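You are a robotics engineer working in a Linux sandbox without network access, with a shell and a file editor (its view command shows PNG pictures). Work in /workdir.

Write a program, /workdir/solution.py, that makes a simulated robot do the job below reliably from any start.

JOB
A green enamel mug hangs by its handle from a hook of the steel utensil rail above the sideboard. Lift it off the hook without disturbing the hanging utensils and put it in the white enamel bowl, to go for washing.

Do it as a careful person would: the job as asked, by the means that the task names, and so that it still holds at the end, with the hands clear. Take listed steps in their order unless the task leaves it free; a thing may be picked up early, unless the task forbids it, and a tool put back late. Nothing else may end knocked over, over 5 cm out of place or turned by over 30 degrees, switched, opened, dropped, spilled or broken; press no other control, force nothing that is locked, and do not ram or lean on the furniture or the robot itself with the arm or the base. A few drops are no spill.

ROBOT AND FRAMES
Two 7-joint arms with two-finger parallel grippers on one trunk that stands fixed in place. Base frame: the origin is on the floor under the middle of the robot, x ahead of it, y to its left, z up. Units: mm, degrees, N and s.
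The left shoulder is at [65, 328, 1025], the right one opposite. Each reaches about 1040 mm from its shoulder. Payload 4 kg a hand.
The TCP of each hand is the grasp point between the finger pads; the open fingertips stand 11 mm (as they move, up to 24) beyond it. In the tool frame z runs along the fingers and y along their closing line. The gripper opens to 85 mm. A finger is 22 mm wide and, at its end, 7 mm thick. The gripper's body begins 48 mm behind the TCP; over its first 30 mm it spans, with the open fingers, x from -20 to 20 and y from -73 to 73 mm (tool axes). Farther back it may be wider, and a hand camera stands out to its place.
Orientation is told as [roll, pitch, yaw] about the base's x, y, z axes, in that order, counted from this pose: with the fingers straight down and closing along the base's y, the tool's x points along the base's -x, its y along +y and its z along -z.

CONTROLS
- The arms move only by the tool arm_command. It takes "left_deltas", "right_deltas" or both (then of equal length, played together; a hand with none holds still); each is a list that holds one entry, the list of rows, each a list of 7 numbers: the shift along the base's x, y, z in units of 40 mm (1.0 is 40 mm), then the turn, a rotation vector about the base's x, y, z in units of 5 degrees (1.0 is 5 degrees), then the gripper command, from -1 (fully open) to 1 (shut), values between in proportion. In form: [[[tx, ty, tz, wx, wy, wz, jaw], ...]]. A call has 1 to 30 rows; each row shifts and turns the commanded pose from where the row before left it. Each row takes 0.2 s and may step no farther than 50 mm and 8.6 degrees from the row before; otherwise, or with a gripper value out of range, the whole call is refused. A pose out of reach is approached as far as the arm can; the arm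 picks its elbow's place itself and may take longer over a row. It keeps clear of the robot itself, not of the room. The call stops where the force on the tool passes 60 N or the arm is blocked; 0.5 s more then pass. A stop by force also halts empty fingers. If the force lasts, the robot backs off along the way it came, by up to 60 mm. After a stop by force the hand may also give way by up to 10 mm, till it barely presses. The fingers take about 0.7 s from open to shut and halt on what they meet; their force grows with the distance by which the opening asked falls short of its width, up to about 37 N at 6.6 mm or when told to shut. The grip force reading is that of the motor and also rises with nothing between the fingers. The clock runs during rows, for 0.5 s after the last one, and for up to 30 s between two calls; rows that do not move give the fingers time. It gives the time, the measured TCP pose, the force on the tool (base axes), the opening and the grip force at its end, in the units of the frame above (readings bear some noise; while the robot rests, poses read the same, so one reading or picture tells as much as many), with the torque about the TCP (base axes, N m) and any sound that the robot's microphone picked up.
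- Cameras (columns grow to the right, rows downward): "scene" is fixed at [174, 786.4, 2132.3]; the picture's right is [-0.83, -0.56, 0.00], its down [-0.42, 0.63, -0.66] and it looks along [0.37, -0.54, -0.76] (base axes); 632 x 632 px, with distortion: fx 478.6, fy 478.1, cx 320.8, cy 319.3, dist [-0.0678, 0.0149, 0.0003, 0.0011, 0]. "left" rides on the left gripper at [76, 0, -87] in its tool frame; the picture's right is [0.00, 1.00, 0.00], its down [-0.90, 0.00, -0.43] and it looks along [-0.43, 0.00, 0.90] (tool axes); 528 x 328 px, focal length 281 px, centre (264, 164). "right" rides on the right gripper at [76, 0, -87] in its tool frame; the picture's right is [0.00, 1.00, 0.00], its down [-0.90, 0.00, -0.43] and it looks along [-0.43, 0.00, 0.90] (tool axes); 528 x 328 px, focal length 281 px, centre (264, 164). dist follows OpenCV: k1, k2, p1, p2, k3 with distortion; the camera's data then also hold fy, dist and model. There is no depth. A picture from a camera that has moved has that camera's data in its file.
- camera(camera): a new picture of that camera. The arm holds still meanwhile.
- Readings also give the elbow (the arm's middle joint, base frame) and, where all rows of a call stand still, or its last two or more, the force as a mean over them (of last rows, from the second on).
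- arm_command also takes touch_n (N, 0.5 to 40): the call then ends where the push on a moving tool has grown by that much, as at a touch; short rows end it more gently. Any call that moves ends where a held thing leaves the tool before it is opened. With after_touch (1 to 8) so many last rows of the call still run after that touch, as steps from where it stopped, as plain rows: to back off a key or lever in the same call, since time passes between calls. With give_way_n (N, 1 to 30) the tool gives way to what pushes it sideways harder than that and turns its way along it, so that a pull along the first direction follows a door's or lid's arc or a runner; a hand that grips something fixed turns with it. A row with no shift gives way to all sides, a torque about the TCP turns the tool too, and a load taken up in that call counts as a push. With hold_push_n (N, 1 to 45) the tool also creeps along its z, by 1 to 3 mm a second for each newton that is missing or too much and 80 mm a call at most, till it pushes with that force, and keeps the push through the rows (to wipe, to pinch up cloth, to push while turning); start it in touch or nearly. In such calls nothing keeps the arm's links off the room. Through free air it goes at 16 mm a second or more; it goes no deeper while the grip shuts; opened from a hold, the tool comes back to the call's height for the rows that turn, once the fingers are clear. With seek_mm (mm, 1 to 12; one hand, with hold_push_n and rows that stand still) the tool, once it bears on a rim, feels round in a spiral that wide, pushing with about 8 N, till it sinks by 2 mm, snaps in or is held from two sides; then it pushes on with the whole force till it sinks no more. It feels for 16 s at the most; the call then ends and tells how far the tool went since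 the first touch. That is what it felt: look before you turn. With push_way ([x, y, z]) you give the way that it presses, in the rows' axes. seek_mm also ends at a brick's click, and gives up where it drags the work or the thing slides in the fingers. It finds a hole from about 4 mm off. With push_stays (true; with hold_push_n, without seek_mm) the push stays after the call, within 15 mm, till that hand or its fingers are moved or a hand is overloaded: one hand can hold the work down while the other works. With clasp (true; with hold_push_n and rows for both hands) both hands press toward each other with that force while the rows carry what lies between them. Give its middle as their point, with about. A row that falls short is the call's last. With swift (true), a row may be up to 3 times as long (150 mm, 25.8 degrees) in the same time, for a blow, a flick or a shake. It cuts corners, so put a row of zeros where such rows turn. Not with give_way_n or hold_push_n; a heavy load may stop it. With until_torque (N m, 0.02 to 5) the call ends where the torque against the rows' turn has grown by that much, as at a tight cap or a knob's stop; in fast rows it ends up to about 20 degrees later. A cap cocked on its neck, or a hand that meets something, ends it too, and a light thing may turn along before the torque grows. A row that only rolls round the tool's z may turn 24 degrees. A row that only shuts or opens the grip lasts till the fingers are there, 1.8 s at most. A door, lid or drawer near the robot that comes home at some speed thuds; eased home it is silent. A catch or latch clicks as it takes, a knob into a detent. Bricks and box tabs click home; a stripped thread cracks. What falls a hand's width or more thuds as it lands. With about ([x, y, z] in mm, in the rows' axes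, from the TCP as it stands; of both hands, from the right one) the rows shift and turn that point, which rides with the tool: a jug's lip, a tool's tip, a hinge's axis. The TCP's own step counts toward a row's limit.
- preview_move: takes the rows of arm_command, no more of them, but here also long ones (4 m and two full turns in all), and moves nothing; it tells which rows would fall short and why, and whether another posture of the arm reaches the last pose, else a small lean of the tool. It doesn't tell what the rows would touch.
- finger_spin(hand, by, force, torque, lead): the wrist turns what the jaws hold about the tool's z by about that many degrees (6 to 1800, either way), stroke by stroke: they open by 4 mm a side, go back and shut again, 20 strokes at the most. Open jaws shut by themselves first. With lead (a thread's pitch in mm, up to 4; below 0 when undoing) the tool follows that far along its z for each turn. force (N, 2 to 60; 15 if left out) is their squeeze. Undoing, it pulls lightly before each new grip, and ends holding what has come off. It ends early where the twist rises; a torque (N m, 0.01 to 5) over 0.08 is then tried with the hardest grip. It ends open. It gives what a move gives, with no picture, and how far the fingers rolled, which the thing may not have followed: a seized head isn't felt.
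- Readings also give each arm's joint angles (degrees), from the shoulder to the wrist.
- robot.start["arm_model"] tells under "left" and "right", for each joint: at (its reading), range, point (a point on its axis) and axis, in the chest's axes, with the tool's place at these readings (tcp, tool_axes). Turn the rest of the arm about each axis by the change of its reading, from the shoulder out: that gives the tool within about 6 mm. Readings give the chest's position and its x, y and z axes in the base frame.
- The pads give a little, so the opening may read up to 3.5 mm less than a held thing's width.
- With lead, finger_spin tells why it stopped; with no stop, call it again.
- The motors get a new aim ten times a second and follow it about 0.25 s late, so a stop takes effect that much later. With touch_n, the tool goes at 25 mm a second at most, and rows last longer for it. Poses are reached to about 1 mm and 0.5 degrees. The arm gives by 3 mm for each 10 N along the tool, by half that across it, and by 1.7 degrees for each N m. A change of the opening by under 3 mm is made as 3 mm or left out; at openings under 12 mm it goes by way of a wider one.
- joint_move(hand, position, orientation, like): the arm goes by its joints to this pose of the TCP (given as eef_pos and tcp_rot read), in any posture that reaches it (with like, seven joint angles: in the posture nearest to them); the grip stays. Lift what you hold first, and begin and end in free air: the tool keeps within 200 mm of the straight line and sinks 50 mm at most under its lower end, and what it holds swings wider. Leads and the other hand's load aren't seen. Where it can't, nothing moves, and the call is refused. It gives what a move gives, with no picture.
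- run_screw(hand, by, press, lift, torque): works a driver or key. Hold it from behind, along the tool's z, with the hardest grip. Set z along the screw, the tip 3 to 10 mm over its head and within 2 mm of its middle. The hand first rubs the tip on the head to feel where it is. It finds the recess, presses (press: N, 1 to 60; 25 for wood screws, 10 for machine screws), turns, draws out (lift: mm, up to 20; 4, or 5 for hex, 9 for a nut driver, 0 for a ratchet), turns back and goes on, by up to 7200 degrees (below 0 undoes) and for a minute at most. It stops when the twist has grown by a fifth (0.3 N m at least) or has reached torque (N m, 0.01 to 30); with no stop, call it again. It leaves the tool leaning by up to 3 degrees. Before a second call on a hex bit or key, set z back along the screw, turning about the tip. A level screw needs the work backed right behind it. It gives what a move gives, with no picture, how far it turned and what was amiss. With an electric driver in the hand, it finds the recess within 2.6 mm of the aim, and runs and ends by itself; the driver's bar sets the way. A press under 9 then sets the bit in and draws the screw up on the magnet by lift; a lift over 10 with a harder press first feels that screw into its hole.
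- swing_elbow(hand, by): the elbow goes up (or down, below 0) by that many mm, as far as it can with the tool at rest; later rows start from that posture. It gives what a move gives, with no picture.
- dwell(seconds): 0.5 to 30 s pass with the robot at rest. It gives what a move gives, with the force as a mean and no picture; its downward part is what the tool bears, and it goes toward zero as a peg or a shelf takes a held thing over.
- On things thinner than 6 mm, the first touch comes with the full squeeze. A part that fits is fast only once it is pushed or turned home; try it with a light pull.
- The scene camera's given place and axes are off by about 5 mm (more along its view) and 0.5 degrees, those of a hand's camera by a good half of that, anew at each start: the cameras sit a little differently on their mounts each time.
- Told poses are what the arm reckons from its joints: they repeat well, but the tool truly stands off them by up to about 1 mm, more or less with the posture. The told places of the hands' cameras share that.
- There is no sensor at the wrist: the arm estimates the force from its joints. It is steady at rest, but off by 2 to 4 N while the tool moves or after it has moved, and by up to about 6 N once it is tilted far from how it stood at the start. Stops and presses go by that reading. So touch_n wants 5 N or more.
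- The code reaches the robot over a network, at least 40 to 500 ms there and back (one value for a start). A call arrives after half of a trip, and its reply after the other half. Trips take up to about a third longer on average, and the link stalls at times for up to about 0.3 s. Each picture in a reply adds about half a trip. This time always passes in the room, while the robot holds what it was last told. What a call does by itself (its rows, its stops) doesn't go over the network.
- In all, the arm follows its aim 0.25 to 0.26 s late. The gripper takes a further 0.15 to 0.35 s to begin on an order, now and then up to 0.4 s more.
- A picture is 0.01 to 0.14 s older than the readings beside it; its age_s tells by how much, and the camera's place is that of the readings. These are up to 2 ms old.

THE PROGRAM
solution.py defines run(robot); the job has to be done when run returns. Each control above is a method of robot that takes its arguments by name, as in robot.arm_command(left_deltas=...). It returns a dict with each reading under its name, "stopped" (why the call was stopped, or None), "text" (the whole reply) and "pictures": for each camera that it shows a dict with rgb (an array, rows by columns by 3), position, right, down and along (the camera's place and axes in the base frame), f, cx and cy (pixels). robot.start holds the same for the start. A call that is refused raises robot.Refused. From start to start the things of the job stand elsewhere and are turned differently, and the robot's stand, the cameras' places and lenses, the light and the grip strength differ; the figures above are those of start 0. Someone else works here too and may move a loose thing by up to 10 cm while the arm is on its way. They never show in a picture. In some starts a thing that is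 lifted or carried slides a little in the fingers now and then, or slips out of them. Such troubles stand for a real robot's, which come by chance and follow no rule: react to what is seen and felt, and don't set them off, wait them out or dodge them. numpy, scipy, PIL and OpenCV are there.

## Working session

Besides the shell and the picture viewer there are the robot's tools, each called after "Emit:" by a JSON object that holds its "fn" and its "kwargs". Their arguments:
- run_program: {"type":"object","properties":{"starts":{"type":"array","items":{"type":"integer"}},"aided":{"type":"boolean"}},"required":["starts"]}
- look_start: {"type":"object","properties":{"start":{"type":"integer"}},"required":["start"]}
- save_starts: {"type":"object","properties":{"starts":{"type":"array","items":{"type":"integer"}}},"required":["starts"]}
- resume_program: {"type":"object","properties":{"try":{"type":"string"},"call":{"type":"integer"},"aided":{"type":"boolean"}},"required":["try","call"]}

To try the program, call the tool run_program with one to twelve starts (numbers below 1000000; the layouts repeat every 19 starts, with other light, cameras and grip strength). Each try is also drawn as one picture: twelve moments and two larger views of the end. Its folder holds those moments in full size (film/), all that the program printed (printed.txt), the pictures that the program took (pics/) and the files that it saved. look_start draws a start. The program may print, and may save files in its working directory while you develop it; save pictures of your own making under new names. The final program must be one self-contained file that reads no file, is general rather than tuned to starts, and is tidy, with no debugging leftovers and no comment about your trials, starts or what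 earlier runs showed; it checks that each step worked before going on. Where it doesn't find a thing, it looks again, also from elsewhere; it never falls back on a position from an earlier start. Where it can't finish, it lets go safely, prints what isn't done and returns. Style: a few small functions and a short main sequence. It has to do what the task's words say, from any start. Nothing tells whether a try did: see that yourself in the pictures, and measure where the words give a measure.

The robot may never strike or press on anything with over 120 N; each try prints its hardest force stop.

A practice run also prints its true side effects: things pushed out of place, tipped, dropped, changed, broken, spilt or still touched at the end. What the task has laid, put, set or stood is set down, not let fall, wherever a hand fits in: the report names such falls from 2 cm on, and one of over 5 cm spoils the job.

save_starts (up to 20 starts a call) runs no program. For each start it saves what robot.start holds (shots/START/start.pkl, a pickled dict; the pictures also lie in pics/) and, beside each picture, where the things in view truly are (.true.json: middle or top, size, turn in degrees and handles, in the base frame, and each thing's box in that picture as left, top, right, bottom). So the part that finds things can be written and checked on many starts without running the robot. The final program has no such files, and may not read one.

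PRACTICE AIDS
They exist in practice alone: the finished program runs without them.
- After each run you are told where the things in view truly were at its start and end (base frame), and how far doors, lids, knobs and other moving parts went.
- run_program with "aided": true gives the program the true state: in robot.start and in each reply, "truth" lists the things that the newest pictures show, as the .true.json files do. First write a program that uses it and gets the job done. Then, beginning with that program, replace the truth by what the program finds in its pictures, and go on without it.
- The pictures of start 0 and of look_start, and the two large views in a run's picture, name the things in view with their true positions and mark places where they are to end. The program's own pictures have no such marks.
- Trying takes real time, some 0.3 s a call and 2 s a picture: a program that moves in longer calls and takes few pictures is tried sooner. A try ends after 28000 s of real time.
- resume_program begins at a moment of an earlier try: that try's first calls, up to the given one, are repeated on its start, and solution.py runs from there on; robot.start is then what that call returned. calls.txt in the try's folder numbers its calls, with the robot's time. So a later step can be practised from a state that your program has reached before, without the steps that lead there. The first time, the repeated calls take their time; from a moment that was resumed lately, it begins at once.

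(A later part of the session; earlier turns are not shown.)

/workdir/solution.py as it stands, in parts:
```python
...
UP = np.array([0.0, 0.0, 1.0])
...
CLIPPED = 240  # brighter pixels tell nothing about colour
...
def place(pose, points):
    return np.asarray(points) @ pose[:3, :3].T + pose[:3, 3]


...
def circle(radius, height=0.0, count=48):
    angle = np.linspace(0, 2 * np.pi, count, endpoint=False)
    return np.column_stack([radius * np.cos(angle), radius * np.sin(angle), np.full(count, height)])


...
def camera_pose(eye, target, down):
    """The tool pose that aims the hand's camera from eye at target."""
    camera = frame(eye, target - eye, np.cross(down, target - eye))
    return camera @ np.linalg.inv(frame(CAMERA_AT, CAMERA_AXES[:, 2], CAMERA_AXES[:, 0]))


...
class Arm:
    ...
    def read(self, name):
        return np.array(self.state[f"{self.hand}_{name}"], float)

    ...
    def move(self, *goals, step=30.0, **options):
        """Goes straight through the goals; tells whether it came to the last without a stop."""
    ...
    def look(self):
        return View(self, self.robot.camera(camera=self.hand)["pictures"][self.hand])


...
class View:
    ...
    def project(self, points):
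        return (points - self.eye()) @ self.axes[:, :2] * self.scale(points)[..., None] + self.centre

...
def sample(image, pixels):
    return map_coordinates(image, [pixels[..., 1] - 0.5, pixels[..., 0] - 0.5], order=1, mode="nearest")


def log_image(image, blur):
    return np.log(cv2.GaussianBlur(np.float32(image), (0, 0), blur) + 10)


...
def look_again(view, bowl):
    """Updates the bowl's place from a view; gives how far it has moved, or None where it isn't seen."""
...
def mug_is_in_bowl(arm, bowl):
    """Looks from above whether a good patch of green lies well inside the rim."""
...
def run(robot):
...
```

View /workdir/dev/v.png

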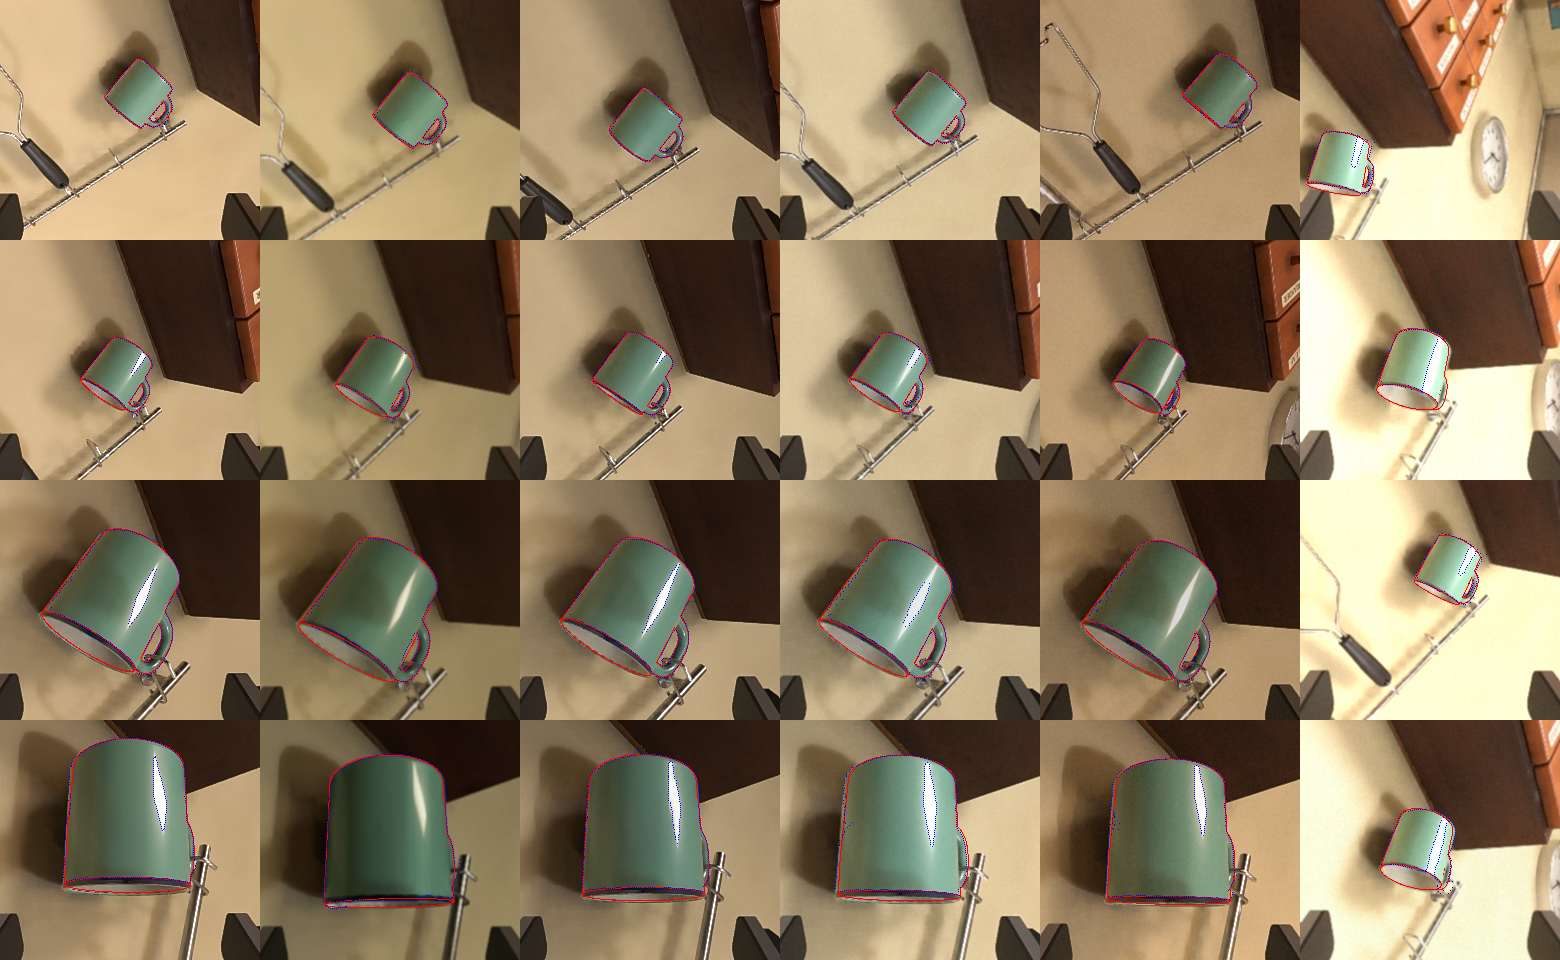

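```bash
cd /workdir; cat solution.py
```

```text
"""Lift the green enamel mug off its hook and stand it in the white enamel bowl.

Poses are 4 x 4 frames in the robot's base frame (mm, degrees). The mug's frame lies in the middle of
its base, z toward the mouth, x toward the handle. The bowl's frame lies in the middle of its rim,
z up, x toward the wall.
"""
import cv2
import numpy as np
from scipy.interpolate import CubicSpline
from scipy.ndimage import map_coordinates
from scipy.optimize import least_squares
from scipy.spatial.transform import Rotation

UP = np.array([0.0, 0.0, 1.0])
OPEN, SHUT = -1.0, 1.0
FINGERS_DOWN = np.diag([-1.0, 1.0, -1.0])
CAMERA_AT = np.array([76.3, 0.0, -86.5])
CAMERA_AXES = np.array([[0, -0.903, -0.43], [1, 0, 0], [0, -0.43, 0.903]])
FINGER_CORNERS = np.array([[11, 49.5, 8], [11, 42.5, 8], [-11, 42.5, 8], [-11, 42.5, -24]])
CLIPPED = 240  # brighter pixels tell nothing about colour

MUG_RINGS = ((32.0, 0.0), (37.2, 3.0), (39.6, 81.5))  # radius and height of foot, lower wall and mouth
MUG_MIDDLE, MUG_SIDE_AREA = np.array([0, 0, 41.0]), 6800.0
HANDLE = CubicSpline(range(7), [(43, 0, 18), (54.5, 0, 21), (64, 0, 25.5), (70, 0, 36.5),
                                (69.5, 0, 55.5), (61, 0, 67), (38, 0, 67)])(np.linspace(0, 6, 60))
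HANDLE_RADIUS = 5.0
BOWL_RADIUS, BOWL_DEPTH = 85.5, 55.0

# The fingers close across the body, this high above the base; the hand leans toward the mouth, so
# that it stays over the bowl's rim when the mug stands inside.
GRIP_HEIGHT, GRIP_LEAN = 64.0, 35.0
# The way of the handle's top off the hook: outward, upward, and the mug's swing away from the wall.
OFF_THE_HOOK = ((2, 6, 3), (5, 13, 7), (10, 17, 10), (14, 19.5, 11), (18, 21.5, 11), (22, 23, 11),
                (30, 24, 11), (50, 24, 11))


class Setback(Exception):
    """A step did not work."""


# ---------------------------------------------------------------- geometry

def unit(vector):
    return vector / np.linalg.norm(vector, axis=-1, keepdims=True)


def turn(rotvec):
    return Rotation.from_rotvec(rotvec, degrees=True).as_matrix()


def frame(origin, z, x):
    """The frame with this z axis whose x axis is nearest to x."""
    z = unit(np.asarray(z, float))
    x = unit(x - z * np.dot(x, z))
    return np.vstack([np.column_stack([x, np.cross(z, x), z, origin]), [0, 0, 0, 1]])


def place(pose, points):
    return np.asarray(points) @ pose[:3, :3].T + pose[:3, 3]


def moved(pose, shift=0.0, rotvec=(0, 0, 0), about=(0, 0, 0)):
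    """The pose turned about a point (given in its own frame) and shifted."""
    result = pose.copy()
    result[:3, :3] = turn(rotvec) @ pose[:3, :3]
    result[:3, 3] += place(pose, about) - place(result, about) + shift
    return result


def difference(start, goal):
    rotation = Rotation.from_matrix(goal[:3, :3] @ start[:3, :3].T)
    return goal[:3, 3] - start[:3, 3], rotation.as_rotvec(degrees=True)


def circle(radius, height=0.0, count=48):
    angle = np.linspace(0, 2 * np.pi, count, endpoint=False)
    return np.column_stack([radius * np.cos(angle), radius * np.sin(angle), np.full(count, height)])


def grid(*ranges):
    return np.stack(np.meshgrid(*ranges), -1).reshape(-1, len(ranges))


def camera_pose(eye, target, down):
    """The tool pose that aims the hand's camera from eye at target."""
    camera = frame(eye, target - eye, np.cross(down, target - eye))
    return camera @ np.linalg.inv(frame(CAMERA_AT, CAMERA_AXES[:, 2], CAMERA_AXES[:, 0]))


def hand_pose(origin, heading, pitch):
    """The tool pose with the fingers along a heading and pitched down, the camera underneath."""
    axes = turn(UP * heading) @ turn([0, pitch, 0])
    return frame(origin, axes[:, 0], -axes[:, 2])


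def grasp_pose(mug, side):
    """The tool pose that takes the mug from a side (a direction square to its axis)."""
    axis, lean = mug[:3, 2], np.radians(GRIP_LEAN)
    return frame(place(mug, [0, 0, GRIP_HEIGHT]), -side * np.cos(lean) - axis * np.sin(lean), -axis)


# ---------------------------------------------------------------- robot

class Arm:
    """One arm with its gripper and camera."""

    def __init__(self, robot, hand):
        self.robot, self.hand, self.state, self.jaw = robot, hand, robot.start, OPEN
        self.model = robot.start["arm_model"][hand]
        self.shoulder = np.add(self.model["point"][1], robot.start["chest position"])
        self.mount_error, self.colour_cast = np.zeros(3), 0.0

    def read(self, name):
        return np.array(self.state[f"{self.hand}_{name}"], float)

    def pose(self):
        axes = Rotation.from_euler("xyz", self.read("tcp_rot"), degrees=True).as_matrix() @ FINGERS_DOWN
        return frame(self.read("eef_pos"), axes[:, 2], axes[:, 0])

    def move(self, *goals, step=30.0, **options):
        """Goes straight through the goals; tells whether it came to the last without a stop."""
        rows = []
        for start, goal in zip((self.pose(), *goals), goals):
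            shift, rotvec = difference(start, goal)
            count = 1 + int(max(np.linalg.norm(shift) / step, np.linalg.norm(rotvec) / 6))
            rows += [[*(shift / count / 40).tolist(), *(rotvec / count / 5).tolist(), self.jaw]] * count
        for first in range(0, len(rows), 30):
            self.state = self.robot.arm_command(**{f"{self.hand}_deltas": [rows[first:first + 30]]}, **options)
            if self.state["stopped"]:
                return False
        return np.linalg.norm(difference(self.pose(), goals[-1]), axis=1).max() < 4

    def grip(self, jaw):
        self.jaw = jaw
        self.move(*[self.pose()] * 3)

    def holds_mug(self):
        return self.jaw == SHUT and 68 < self.read("width") < 83

    def look(self):
        return View(self, self.robot.camera(camera=self.hand)["pictures"][self.hand])


def unwind_wrist(arm):
    """Rolls the hand round so that the last joint has room for turning the camera underneath."""
    start, way = arm.pose(), np.array(arm.model["axis"][6])
    roll = -120 * np.sign(arm.model["axis"][0][2]) - arm.read("joint angles")[6]
    if abs(roll) > 90:
        arm.move(*[moved(start, rotvec=way * roll * part / 4) for part in (1, 2, 3, 4)])


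def let_go(arm):
    """Opens the fingers and draws them back."""
    arm.grip(OPEN)
    arm.move(moved(arm.pose(), -80 * arm.pose()[:3, 2]))


# ---------------------------------------------------------------- seeing

class View:
    """A picture of a hand's camera."""

    def __init__(self, arm, picture):
        self.arm, self.rgb, self.told_eye = arm, picture["rgb"], np.array(picture["position"])
        self.axes = np.column_stack([picture["right"], picture["down"], picture["along"]])
        self.focal, self.centre = picture["f"], np.array([picture["cx"], picture["cy"]])
        self.size = np.array(self.rgb.shape[1::-1])

    def eye(self):
        return self.told_eye + self.axes @ self.arm.mount_error

    def scale(self, points):
        """Pixels per mm at these points."""
        return self.focal / np.maximum((points - self.eye()) @ self.axes[:, 2], 1.0)

    def project(self, points):
        return (points - self.eye()) @ self.axes[:, :2] * self.scale(points)[..., None] + self.centre

    def ray(self, pixels):
        return self.axes[:, 2] + (pixels - self.centre) / self.focal @ self.axes[:, :2].T


def sample(image, pixels):
    return map_coordinates(image, [pixels[..., 1] - 0.5, pixels[..., 0] - 0.5], order=1, mode="nearest")


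def log_image(image, blur):
    return np.log(cv2.GaussianBlur(np.float32(image), (0, 0), blur) + 10)


def calibrate(arm, views):
    """Takes the camera's colour cast from the wall, and its true place from the open fingers' outline."""
    pixels = np.vstack([cv2.blur(view.rgb, (5, 5)).reshape(-1, 3) for view in views[:2]]) + 10.0
    wall = pixels[(pixels[:, 1] > 0.55 * np.percentile(pixels[:, 1], 80)) & (pixels.max(1) < 10 + CLIPPED)]
    arm.colour_cast = np.percentile(np.log(wall[:, 1] / wall[:, 0]), 65)
    edge = np.linspace(FINGER_CORNERS[:-1], FINGER_CORNERS[1:], 10)[1:-1].reshape(-1, 3)
    edge = (np.vstack([edge, edge * [1, -1, 1]]) - CAMERA_AT) @ CAMERA_AXES
    outward = np.tile([[0, -1], [-0.98, -0.18], [-0.92, 0.4]], (8, 1))
    outward = np.vstack([outward, outward * [-1, 1]])
    brightest, error = np.max([view.rgb.mean(2) for view in views], 0), np.zeros(3)
    for step in (1.2, 0.5, 0.2):
        light, errors = log_image(brightest, 0.4 + 1.5 * step), error + step * grid(*[range(-8, 9)] * 3)
        points = edge - errors[:, None]
        pixels = points[..., :2] / points[..., 2:] * views[0].focal + views[0].centre
        error = errors[(sample(light, pixels + outward) - sample(light, pixels - outward)).sum(1).argmax()]
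    arm.mount_error = error


def green_patch(view, least=0.11):
    """The mask of the largest green patch; it is empty where there is none to speak of."""
    red, green, blue = log_image(view.rgb, 0.7).transpose(2, 0, 1)
    mask = np.uint8((green - red > view.arm.colour_cast + least) & (green > blue) & (view.rgb[..., 0] < CLIPPED))
    _, labels, stats, _ = cv2.connectedComponentsWithStats(cv2.morphologyEx(mask, cv2.MORPH_OPEN, np.ones((3, 3))))
    areas = stats[:, cv2.CC_STAT_AREA] * (np.arange(len(stats)) > 0)
    return np.uint8((labels == areas.argmax()) & (areas.max() > 400))


def patch_middle(mask):
    return np.argwhere(mask).mean(0)[::-1] + 0.5


def green_outline(view):
    """The green patch's edge, each point moved out to the sharpest change in colour and brightness."""
    mask, colour = green_patch(view), log_image(view.rgb, 0.7)
    contours, _ = cv2.findContours(mask, cv2.RETR_LIST, cv2.CHAIN_APPROX_NONE)
    points = np.vstack([np.empty((0, 2))] + [c[::2, 0] + 0.5 for c in contours if len(c) > 20])
    points = points[((points > 2) & (points < view.size - 2)).all(1)]
    slopes = np.gradient(cv2.GaussianBlur(np.float32(mask), (0, 0), 2.0))[::-1]
    outward = -unit(np.column_stack([sample(slope, points) for slope in slopes]) + 1e-9)[:, None]
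    lines = points[:, None] + np.arange(-2, 5, 0.25)[:, None] * outward
    green, light = (sample(image, lines - 0.6 * outward) - sample(image, lines + 0.6 * outward)
                    for image in (colour[..., 1] - colour[..., 0], colour.mean(2)))
    return lines[np.arange(len(lines)), (green + 0.6 * abs(light)).argmax(1)]


def off_mug(view, pixels, mug):
    """How many pixels these lie outside the green part of a mug at that pose (below 0: inside)."""
    ways = circle(1, count=120)[:, :2].T

    def outside(points):
        return (pixels @ ways - (view.project(place(mug, points)) @ ways).max(0)).max(1)

    rings, handle = [circle(*ring) for ring in MUG_RINGS], place(mug, HANDLE)
    off_handle = np.linalg.norm(pixels[:, None] - view.project(handle), axis=2) - HANDLE_RADIUS * view.scale(handle)
    distance = np.minimum(outside(np.vstack(rings)), off_handle.min(1))
    mouth_shows = (view.eye() - mug[:3, 3]) @ mug[:3, 2] > MUG_RINGS[-1][1]
    return np.maximum(distance, -outside(rings[-1])) if mouth_shows else distance


def fit_mug(views, guesses, rule):
    """The pose that fits the outlines best while rule(pose) stays near zero, and the share that fits."""
    outlines = [green_outline(view) for view in views]
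    if not all(len(outline) for outline in outlines):
        return guesses[0], 0.0

    def misses(mug):
        return np.concatenate([off_mug(view, outline, mug) for view, outline in zip(views, outlines)])

    def refine(guess, tolerance):
        def residuals(change):
            mug = moved(guess, change[:3], change[3:], MUG_MIDDLE)
            miss = misses(mug) / tolerance
            return np.r_[np.sign(miss) * np.sqrt(np.log1p(miss ** 2)), rule(mug)]
        fit = least_squares(residuals, np.zeros(6), x_scale=10, max_nfev=20, ftol=1e-3)
        return fit.cost, moved(guess, fit.x[:3], fit.x[3:], MUG_MIDDLE)

    rough = sorted((refine(guess, 3.0) for guess in guesses), key=lambda fit: fit[0])[:3]
    mug = min((refine(guess, 0.8) for _, guess in rough), key=lambda fit: fit[0])[1]
    return mug, np.mean(abs(misses(mug)) < 1.5)


def hanging(mug):
    """A hanging mug has its handle straight above its axis and its mouth tipped up."""
    return 100 * np.array([2 * mug[2, 1], min(mug[2, 0], 0), min(mug[2, 2], 0)])


def rim_score(view, centres, gap, hidden):
    """How well level circles about these centres run along an edge that is white on the inside."""
    blue = log_image(view.rgb[..., 2], gap / 3)
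    inner, outer = (view.project(centres[:, None] + circle(BOWL_RADIUS + side)) for side in (-gap, gap))
    seen = ((outer > 1) & (outer < view.size - 1)).all(-1) & (sample(hidden, inner) == 0)
    contrast = np.clip(sample(blue, inner) - sample(blue, outer), -0.3, 0.7) / 0.7
    return (contrast * seen).sum(1) / np.maximum(seen.sum(1), 24)


def find_rim(view, centres):
    """The middle of the bowl's rim near one of the centres, and its score; a held mug hides part of it."""
    hidden = cv2.dilate(green_patch(view, 0.16), np.ones((9, 9))) * view.arm.holds_mug()
    scores, found = rim_score(view, centres, 9, hidden), []
    for _ in range(3):
        centre = centres[scores.argmax()]
        scores[np.linalg.norm(view.project(centres) - view.project(centre), axis=1) < 40] = -1
        for gap, step in ((6, 3.0), (3, 1.5), (1.5, 0.6)):
            near = centre + step * grid(*[range(-5, 6)] * 3)
            centre = near[rim_score(view, near, gap, hidden).argmax()]
        found.append((centre, rim_score(view, centre[None], 4, hidden)[0]))
    return max(found, key=lambda rim: rim[1])


# ---------------------------------------------------------------- steps

def find_bowl(arms):
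    """Looks down with each hand, then from higher up and to the sides; gives the arm over the bowl."""
    starts = [arm.pose() for arm in arms]
    for rise, yaw in ((0, 0), (120, 0), (120, 40), (120, -40)):
        for arm, start in zip(arms, starts):
            if rise:
                arm.move(moved(start, UP * rise, UP * yaw))
            view = arm.look()
            rays = view.ray(grid(range(0, view.size[0], 8), range(-24, view.size[1], 8)))
            rays = rays[rays[:, 2] < -0.3]
            centres = [view.eye() - rays / rays[:, 2:] * drop for drop in np.geomspace(170, 520, 14) + rise]
            centre, score = find_rim(view, np.vstack(centres))
            print("bowl", arm.hand, centre.round(1), round(score, 2))  #DBG
            if score > 0.75:
                return arm, frame(centre, UP, np.array([1.0, 0, 0]))
    raise Setback("the bowl was not found")


def find_hanging_mug(arm):
    """Looks up ahead, then to the sides, and measures a green thing within reach from a second place."""
    eye, tilted = arm.shoulder + [260, -80, 290], [0, -0.5, 1]
    for heading in (0, -30, 30):
        arm.move(camera_pose(eye, eye + turn(UP * heading) @ [400, 10, 310], tilted))
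        views = [arm.look()]
        calibrate(arm, views)
        mask = green_patch(views[0])
        if mask.sum() < MUG_SIDE_AREA * (views[0].focal / 800) ** 2:
            continue
        middle = eye + views[0].ray(patch_middle(mask)) * views[0].focal * np.sqrt(MUG_SIDE_AREA / mask.sum())
        arm.move(camera_pose(eye + [50, -100, 60], middle + 35 * UP, tilted))
        views.append(arm.look())
        calibrate(arm, views)
        axes = unit(circle(1, 0.4, 8))
        mug, share = fit_mug(views, [frame(middle - MUG_MIDDLE[2] * axis, axis, UP) for axis in axes], hanging)
        print("mug", mug[:3, 3].round(1), round(share, 2))  #DBG
        if share > 0.6:
            return mug, views
    raise Setback("the mug was not found")


def away_from_wall(arm, mug):
    out = unit(mug[:3, 1] * [1, 1, 0])
    return out * np.sign(out @ (arm.shoulder - mug[:3, 3]))


def hook_grasp(arm, mug):
    """From below and in front, so that the fingers miss both the wall and the handle."""
    return grasp_pose(mug, unit(0.72 * away_from_wall(arm, mug) - 0.69 * mug[:3, 0]))


def close_in(arm, mug, views):
    """Measures the mug again from nearer, last with the open fingers right in front of it."""
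    out, middle, mouthward = away_from_wall(arm, mug), place(mug, MUG_MIDDLE), unit(mug[:3, 2] * [1, 1, 0])
    for near in (False, True):
        grasp = hook_grasp(arm, mug)
        arm.move(moved(grasp, -80 * grasp[:3, 2]) if near else
                 camera_pose(middle + 180 * out + 110 * mouthward - 70 * UP, middle + 25 * UP, UP + 0.6 * mouthward))
        views.append(arm.look())
        calibrate(arm, views)
        mug, share = fit_mug(views, [mug], hanging)
        print("mug", mug[:3, 3].round(1), round(share, 2), arm.mount_error.round(1))  #DBG
        if share < 0.45:
            raise Setback("the mug could not be measured")
    return mug


def take_hold(arm, grasp):
    if not (arm.move(moved(grasp, -70 * grasp[:3, 2])) and arm.move(grasp, touch_n=8)):
        raise Setback("the fingers did not get round the mug")
    arm.grip(SHUT)
    if not arm.holds_mug():
        raise Setback("the fingers missed the mug")


def unhook(arm, mug):
    """Lifts the handle over the hook's tip; where it catches, goes back and tries another height."""
    start, out = arm.pose(), away_from_wall(arm, mug)
    top = place(np.linalg.inv(start) @ mug, HANDLE[place(mug, HANDLE)[:, 2].argmax()])
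    for stretch in (1.0, 1.17, 0.87, 1.34):
        way = [moved(start, out * outward + UP * upward * stretch, np.cross(out, UP) * swing, top)
               for outward, upward, swing in OFF_THE_HOOK]
        if arm.move(*way, touch_n=9):
            arm.move(moved(way[-1], 90 * out - 40 * UP))
            return
        print("caught", (place(arm.pose(), top) - place(start, top)).round(1), arm.state["text"][:600])  #DBG
        if not arm.holds_mug():
            raise Setback("the mug slipped out at the hook")
        reached = np.argmin([np.linalg.norm(place(pose, top) - place(arm.pose(), top)) for pose in way])
        arm.move(*way[:reached][::-1], start)
    raise Setback("the handle did not come off the hook")


def look_again(view, bowl):
    """Updates the bowl's place from a view; gives how far it has moved, or None where it isn't seen."""
    centre, score = find_rim(view, place(bowl, grid(range(-132, 133, 6), range(-132, 133, 6), [0])))
    print("rim", centre.round(1), round(score, 2))  #DBG
    if score < 0.72:
        return None
    shift, bowl[:3, 3] = np.linalg.norm(centre - bowl[:3, 3]), centre
    return shift


def mug_in_hand(view, held):
    """The mug's pose in the tool's frame; it may have slid and tipped between the pads."""
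    tool = view.arm.pose()

    def between_pads(mug):
        now = np.linalg.inv(tool) @ mug
        return np.r_[100 * now[1, 2], now[1, 3], 100 * (now[1, 0] - held[1, 0]), 5 * (now[:3, 2] - held[:3, 2])]

    mug, share = fit_mug([view], [tool @ held], between_pads)
    print("held", (np.linalg.inv(tool) @ mug - held)[:3, 3].round(1), round(np.degrees(np.arcsin(-(np.linalg.inv(tool) @ mug)[2, 2])), 1), round(share, 2))  #DBG
    return np.linalg.inv(tool) @ mug if share > 0.3 else held


def standing_pose(bowl, held):
    """The tool pose that stands the held mug in the bowl, with room for the handle."""
    tool = bowl @ hand_pose([0, 0, 0], 90, np.clip(np.degrees(np.arcsin(-held[2, 2])), 30, 60))
    mug = tool @ held
    return moved(tool, place(bowl, [0, 0, -BOWL_DEPTH]) - 6 * mug[:3, 0] - mug[:3, 3])


def bowl_is_below(arm, bowl):
    view = arm.look()
    hidden = cv2.dilate(green_patch(view, 0.16), np.ones((9, 9)))
    score = rim_score(view, place(bowl, grid(*[range(-9, 10, 3)] * 3)), 4, hidden).max()
    print("below", round(score, 2))  #DBG
    return score > 0.25


def put_in_bowl(arm, bowl, held):
    """Finds the bowl beside the held mug, checks it once more from just above, and lowers to a touch."""
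    for x, y in ((90, -190), (90, -190), (170, -190), (30, -130), (90, -190)):
        arm.move(bowl @ hand_pose([x, y, 210], 52, 70))
        if not arm.holds_mug():
            raise Setback("the mug slipped out on the way")
        view = arm.look()
        shift = look_again(view, bowl)
        if shift is None or shift > 25:
            continue
        held = mug_in_hand(view, held)
        standing = standing_pose(bowl, held)
        above = moved(standing, 85 * UP)
        if arm.move(above) and bowl_is_below(arm, bowl) and arm.move(moved(standing, 15 * UP), touch_n=8):
            break
        arm.move(above)
    else:
        standing = standing_pose(bowl, held)
        arm.move(moved(standing, 85 * UP))
    arm.move(moved(standing, -15 * UP), step=3, touch_n=5)
    print("touch", (arm.pose() - standing)[2, 3].round(1), arm.read("width"))  #DBG


def mug_is_in_bowl(arm, bowl):
    """Looks from above whether a good patch of green lies well inside the rim."""
    arm.move(bowl @ hand_pose([0, -50, 180], 90, 90))
    view = arm.look()
    mask = green_patch(view, 0.18)
    if look_again(view, bowl) is None or not mask.any():
        return False
    ray = view.ray(patch_middle(mask))
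    spot = view.eye() + ray * (bowl[2, 3] - view.eye()[2]) / ray[2]
    print("green", mask.sum(), (spot - bowl[:3, 3]).round(1))  #DBG
    return np.linalg.norm(spot - bowl[:3, 3]) < 0.8 * BOWL_RADIUS


def run(robot):
    try:
        arm, bowl = find_bowl([Arm(robot, "left"), Arm(robot, "right")])
        unwind_wrist(arm)
        for _ in range(3):
            mug, views = find_hanging_mug(arm)
            try:
                mug = close_in(arm, mug, views)
                bowl = frame(bowl[:3, 3], UP, -away_from_wall(arm, mug))
                take_hold(arm, hook_grasp(arm, mug))
                held = np.linalg.inv(arm.pose()) @ mug
                unhook(arm, mug)
                put_in_bowl(arm, bowl, held)
            except Setback as setback:
                print(f"Trying again: {setback}.")
            let_go(arm)
            if mug_is_in_bowl(arm, bowl):
                print("Done: the mug is in the bowl.")
                return
        raise Setback("three attempts failed")
    except Setback as setback:
        print(f"Not done, the mug is not in the bowl: {setback}.")
```

```bash
cd /workdir; ls; ls dev; ls runs; cat dev/off.py; cat dev/pm.py
```

```text
dev
pics
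runs
shots
solution.py
start0
base.py
bowl1.py
cam.py
clear.py
e1.py
e2.py
e3.py
e4.py
ev.py
fit.pkl
fitmodel.py
fitmodel2.py
head.py
ik1.py
kin.py
m0.png
m1.png
m2.png
m3.png
mont.py
off.py
per0.py
pm.py
room.py
s1.py
summ.py
t1.py
t10.py
t11.py
t2.py
t3.py
t4.py
t5.py
t6.py
t7.py
t8.py
t9.py
v.png
vis.py
002_start0
003_start16
005_start7
006_start1
006_start15
006_start8
007_start8
008_start8
009_start1
009_start15
009_start2
010_start18
010_start23
010_start29
010_start3
010_start31
010_start49
010_start5
010_start9
011_start100
011_start101
011_start110
import sys,glob,json,pickle,time; sys.path.insert(0,'/workdir')
import numpy as np,cv2
import solution as S
from solution import *
np.set_printoptions(precision=1,suppress=True,linewidth=170)
class Fake:
    def __init__(s): s.mount_error=np.zeros(3); s.colour_cast=0.; s.held=False
    def holds_mug(s): return s.held
def load(d,arm=None):
    arm=arm or Fake(); V=[]
    for f in sorted(glob.glob(f'/workdir/runs/{d}/pics/*.png')):
        if '/000_' in f or 'scene' in f: continue
        p=json.load(open(f[:-4]+'.json')); p['rgb']=cv2.imread(f)[...,::-1].copy(); V.append(View(arm,p))
    return arm,V
def hang(start):
    t={x['name']:x for x in json.load(open(f'/workdir/shots/{start%19}/pics/000_scene.true.json'))['things']}
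    m=t['enamel mug']; Z=turn(UP*(m['yaw']-89)); k=np.radians(21)
    a=Z@[0,-np.cos(k),np.sin(k)]; h=Z@[0,np.sin(k),np.cos(k)]
    return frame(np.array(m['centre'])-41*a-19.5*h,a,h),np.array(t['enamel bowl']['centre'])+[0,0,30]
def sets():
    "the views of the hanging mug in every try"
    for d in sorted(glob.glob('/workdir/runs/*')):
        n=d.split('/')[-1]
        if n<'009' or not glob.glob(d+'/pics/00[1-9]*'): continue
        arm,V=load(n); i=next((i for i,v in enumerate(V) if v.axes[2,2]>.3),None)
        if i is not None: yield n,int(n.split('start')[1]),arm,V[i:i+4],V
def draw(v,mug,S=1):
    im=cv2.resize(v.rgb[...,::-1],None,fx=S,fy=S,interpolation=cv2.INTER_CUBIC)
    if mug is not None:
        g=grid(np.arange(528.)+.5,np.arange(328.)+.5); d=np.concatenate([off_mug(v,g[i:i+20000],mug) for i in range(0,len(g),20000)]).reshape(328,528)
        d=cv2.resize(d,None,fx=S,fy=S); im[abs(d)<.5/S]=(0,0,255)
    for q in green_outline(v): cv2.circle(im,(int(q[0]*S),int(q[1]*S)),0,(255,0,0),-1)
    return im
import sys,glob,cv2,numpy as np
# pm.py scale cols dir:idx,idx ...   montage of a try's hand pictures
sc=float(sys.argv[1]); cols=int(sys.argv[2]); ims=[]
for a in sys.argv[3:]:
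    d,_,ix=a.partition(':'); fs=[f for f in sorted(glob.glob(f'/workdir/runs/{d}/pics/*.png')) if '/000_' not in f and 'scene' not in f]
    for i in (map(int,ix.split(',')) if ix else range(len(fs))):
        im=cv2.resize(cv2.imread(fs[i]),None,fx=sc,fy=sc,interpolation=cv2.INTER_AREA if sc<1 else cv2.INTER_CUBIC); cv2.putText(im,'%s %d'%(d.split('start')[1],i),(4,16),0,.55,(0,255,255),2); ims.append(im)
while len(ims)%cols: ims.append(ims[0]*0)
cv2.imwrite('/workdir/dev/v.png',np.vstack([np.hstack(ims[i:i+cols]) for i in range(0,len(ims),cols)]))
```

```bash
cd /workdir; cat runs/011_start101/printed.txt; ls runs/011_start101/pics runs/011_start100/pics; python dev/pm.py 0.8 3 011_start100:5,6,7 011_start101:5,6,7; cat runs/011_start100/calls.txt | cut -c1-150
```

```text
bowl left [335.1 270.1 913.3] 1.0
mug [ 664.5  415.9 1522.8] 0.92
mug [ 665.7  418.1 1525.2] 0.81 [-1.4 -2.2 -1.4]
mug [ 665.4  416.8 1526.4] 0.75 [-2.1 -0.2 -2.3]
rim [335.4 270.1 918.4] 0.94
held [ 2.9  1.9 -3.6] 33.2 0.47
below 0.6
touch 6.6 77.5
rim [333.  271.7 915.1] 0.98
green 450 [-159.8  260.1    0. ]
Not done, the mug is not in the bowl: the mug was not found.
runs/011_start100/pics:
000_left.json
000_left.png
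000_right.json
000_right.png
000_scene.json
000_scene.png
001_left.json
001_left.png
003_left.json
003_left.png
006_left.json
006_left.png
008_left.json
008_left.png
011_left.json
011_left.png
020_left.json
020_left.png
022_left.json
022_left.png
030_left.json
030_left.png

runs/011_start101/pics:
000_left.json
000_left.png
000_right.json
000_right.png
000_scene.json
000_scene.png
001_left.json
001_left.png
007_left.json
007_left.png
009_left.json
009_left.png
012_left.json
012_left.png
014_left.json
014_left.png
024_left.json
024_left.png
026_left.json
026_left.png
034_left.json
034_left.png
037_left.json
037_left.png
039_left.json
039_left.png
042_left.json
042_left.png
1 0.1 s camera
2 5.0 s arm_command
3 5.1 s camera
4 6.9 s arm_command
5 7.0 s camera
6 9.7 s arm_command
7 9.8 s camera
8 11.9 s arm_command
9 12.0 s camera
10 13.1 s arm_command
11 16.5 s arm_command
12 18.6 s arm_command
13 22.1 s arm_command
14 23.6 s arm_command
15 27.9 s arm_command
16 28.0 s camera
17 30.7 s arm_command
18 30.9 s camera
19 34.3 s arm_command
20 36.4 s arm_command
21 37.8 s arm_command
22 39.0 s arm_command
23 41.5 s arm_command
24 41.6 s camera
```

View /workdir/dev/v.png

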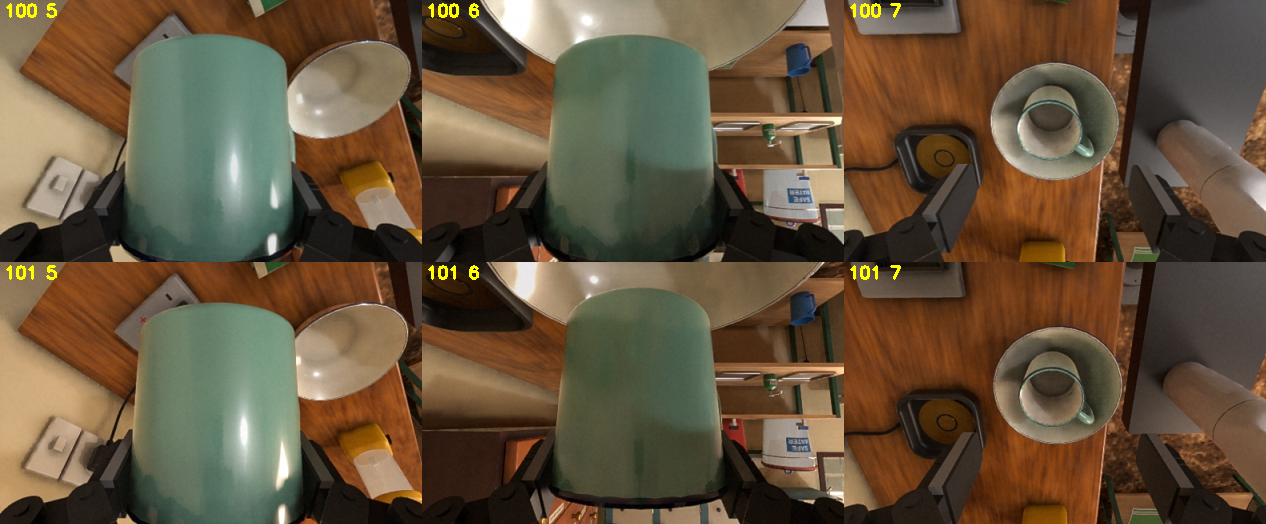

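```bash
cd /workdir; python - <<'EOF'
s=open('solution.py').read()
a=s.index('def green_patch'); b=s.index('def patch_middle')
s=s[:a]+'''def green_mask(view, least):
    red, green, blue = log_image(view.rgb, 0.7).transpose(2, 0, 1)
    mask = (green - red > view.arm.colour_cast + least) & (green > blue) & (view.rgb[..., 0] < CLIPPED)
    return cv2.morphologyEx(np.uint8(mask), cv2.MORPH_OPEN, np.ones((3, 3)))


def green_patch(view, least=0.11):
    """The mask of the largest green patch; it is empty where there is none to speak of."""
    _, labels, stats, _ = cv2.connectedComponentsWithStats(green_mask(view, least))
    areas = stats[:, cv2.CC_STAT_AREA] * (np.arange(len(stats)) > 0)
    return np.uint8((labels == areas.argmax()) & (areas.max() > 400))


'''+s[b:]
a=s.index('def mug_is_in_bowl'); b=s.index('def run(')
s=s[:a]+'''def mug_is_in_bowl(arm, bowl):
    """Looks over the rim, if need be from a second place, whether a good patch of green shows inside."""
    inside = np.vstack([circle(radius, count=radius) for radius in range(4, 65, 4)])
    for eye in ([0, -200, 150], [110, -170, 130]):
        arm.move(camera_pose(place(bowl, eye), place(bowl, 30 * UP), UP))
        view = arm.look()
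        seen = look_again(view, bowl) is not None
        share = sample(green_mask(view, 0.13), view.project(place(bowl, inside))).mean()
        print("green", round(share, 2))  #DBG
        if seen and share > 0.08:
            return True
    return False


'''+s[b:]
open('solution.py','w').write(s)
EOF
```

```text
(no output)
```

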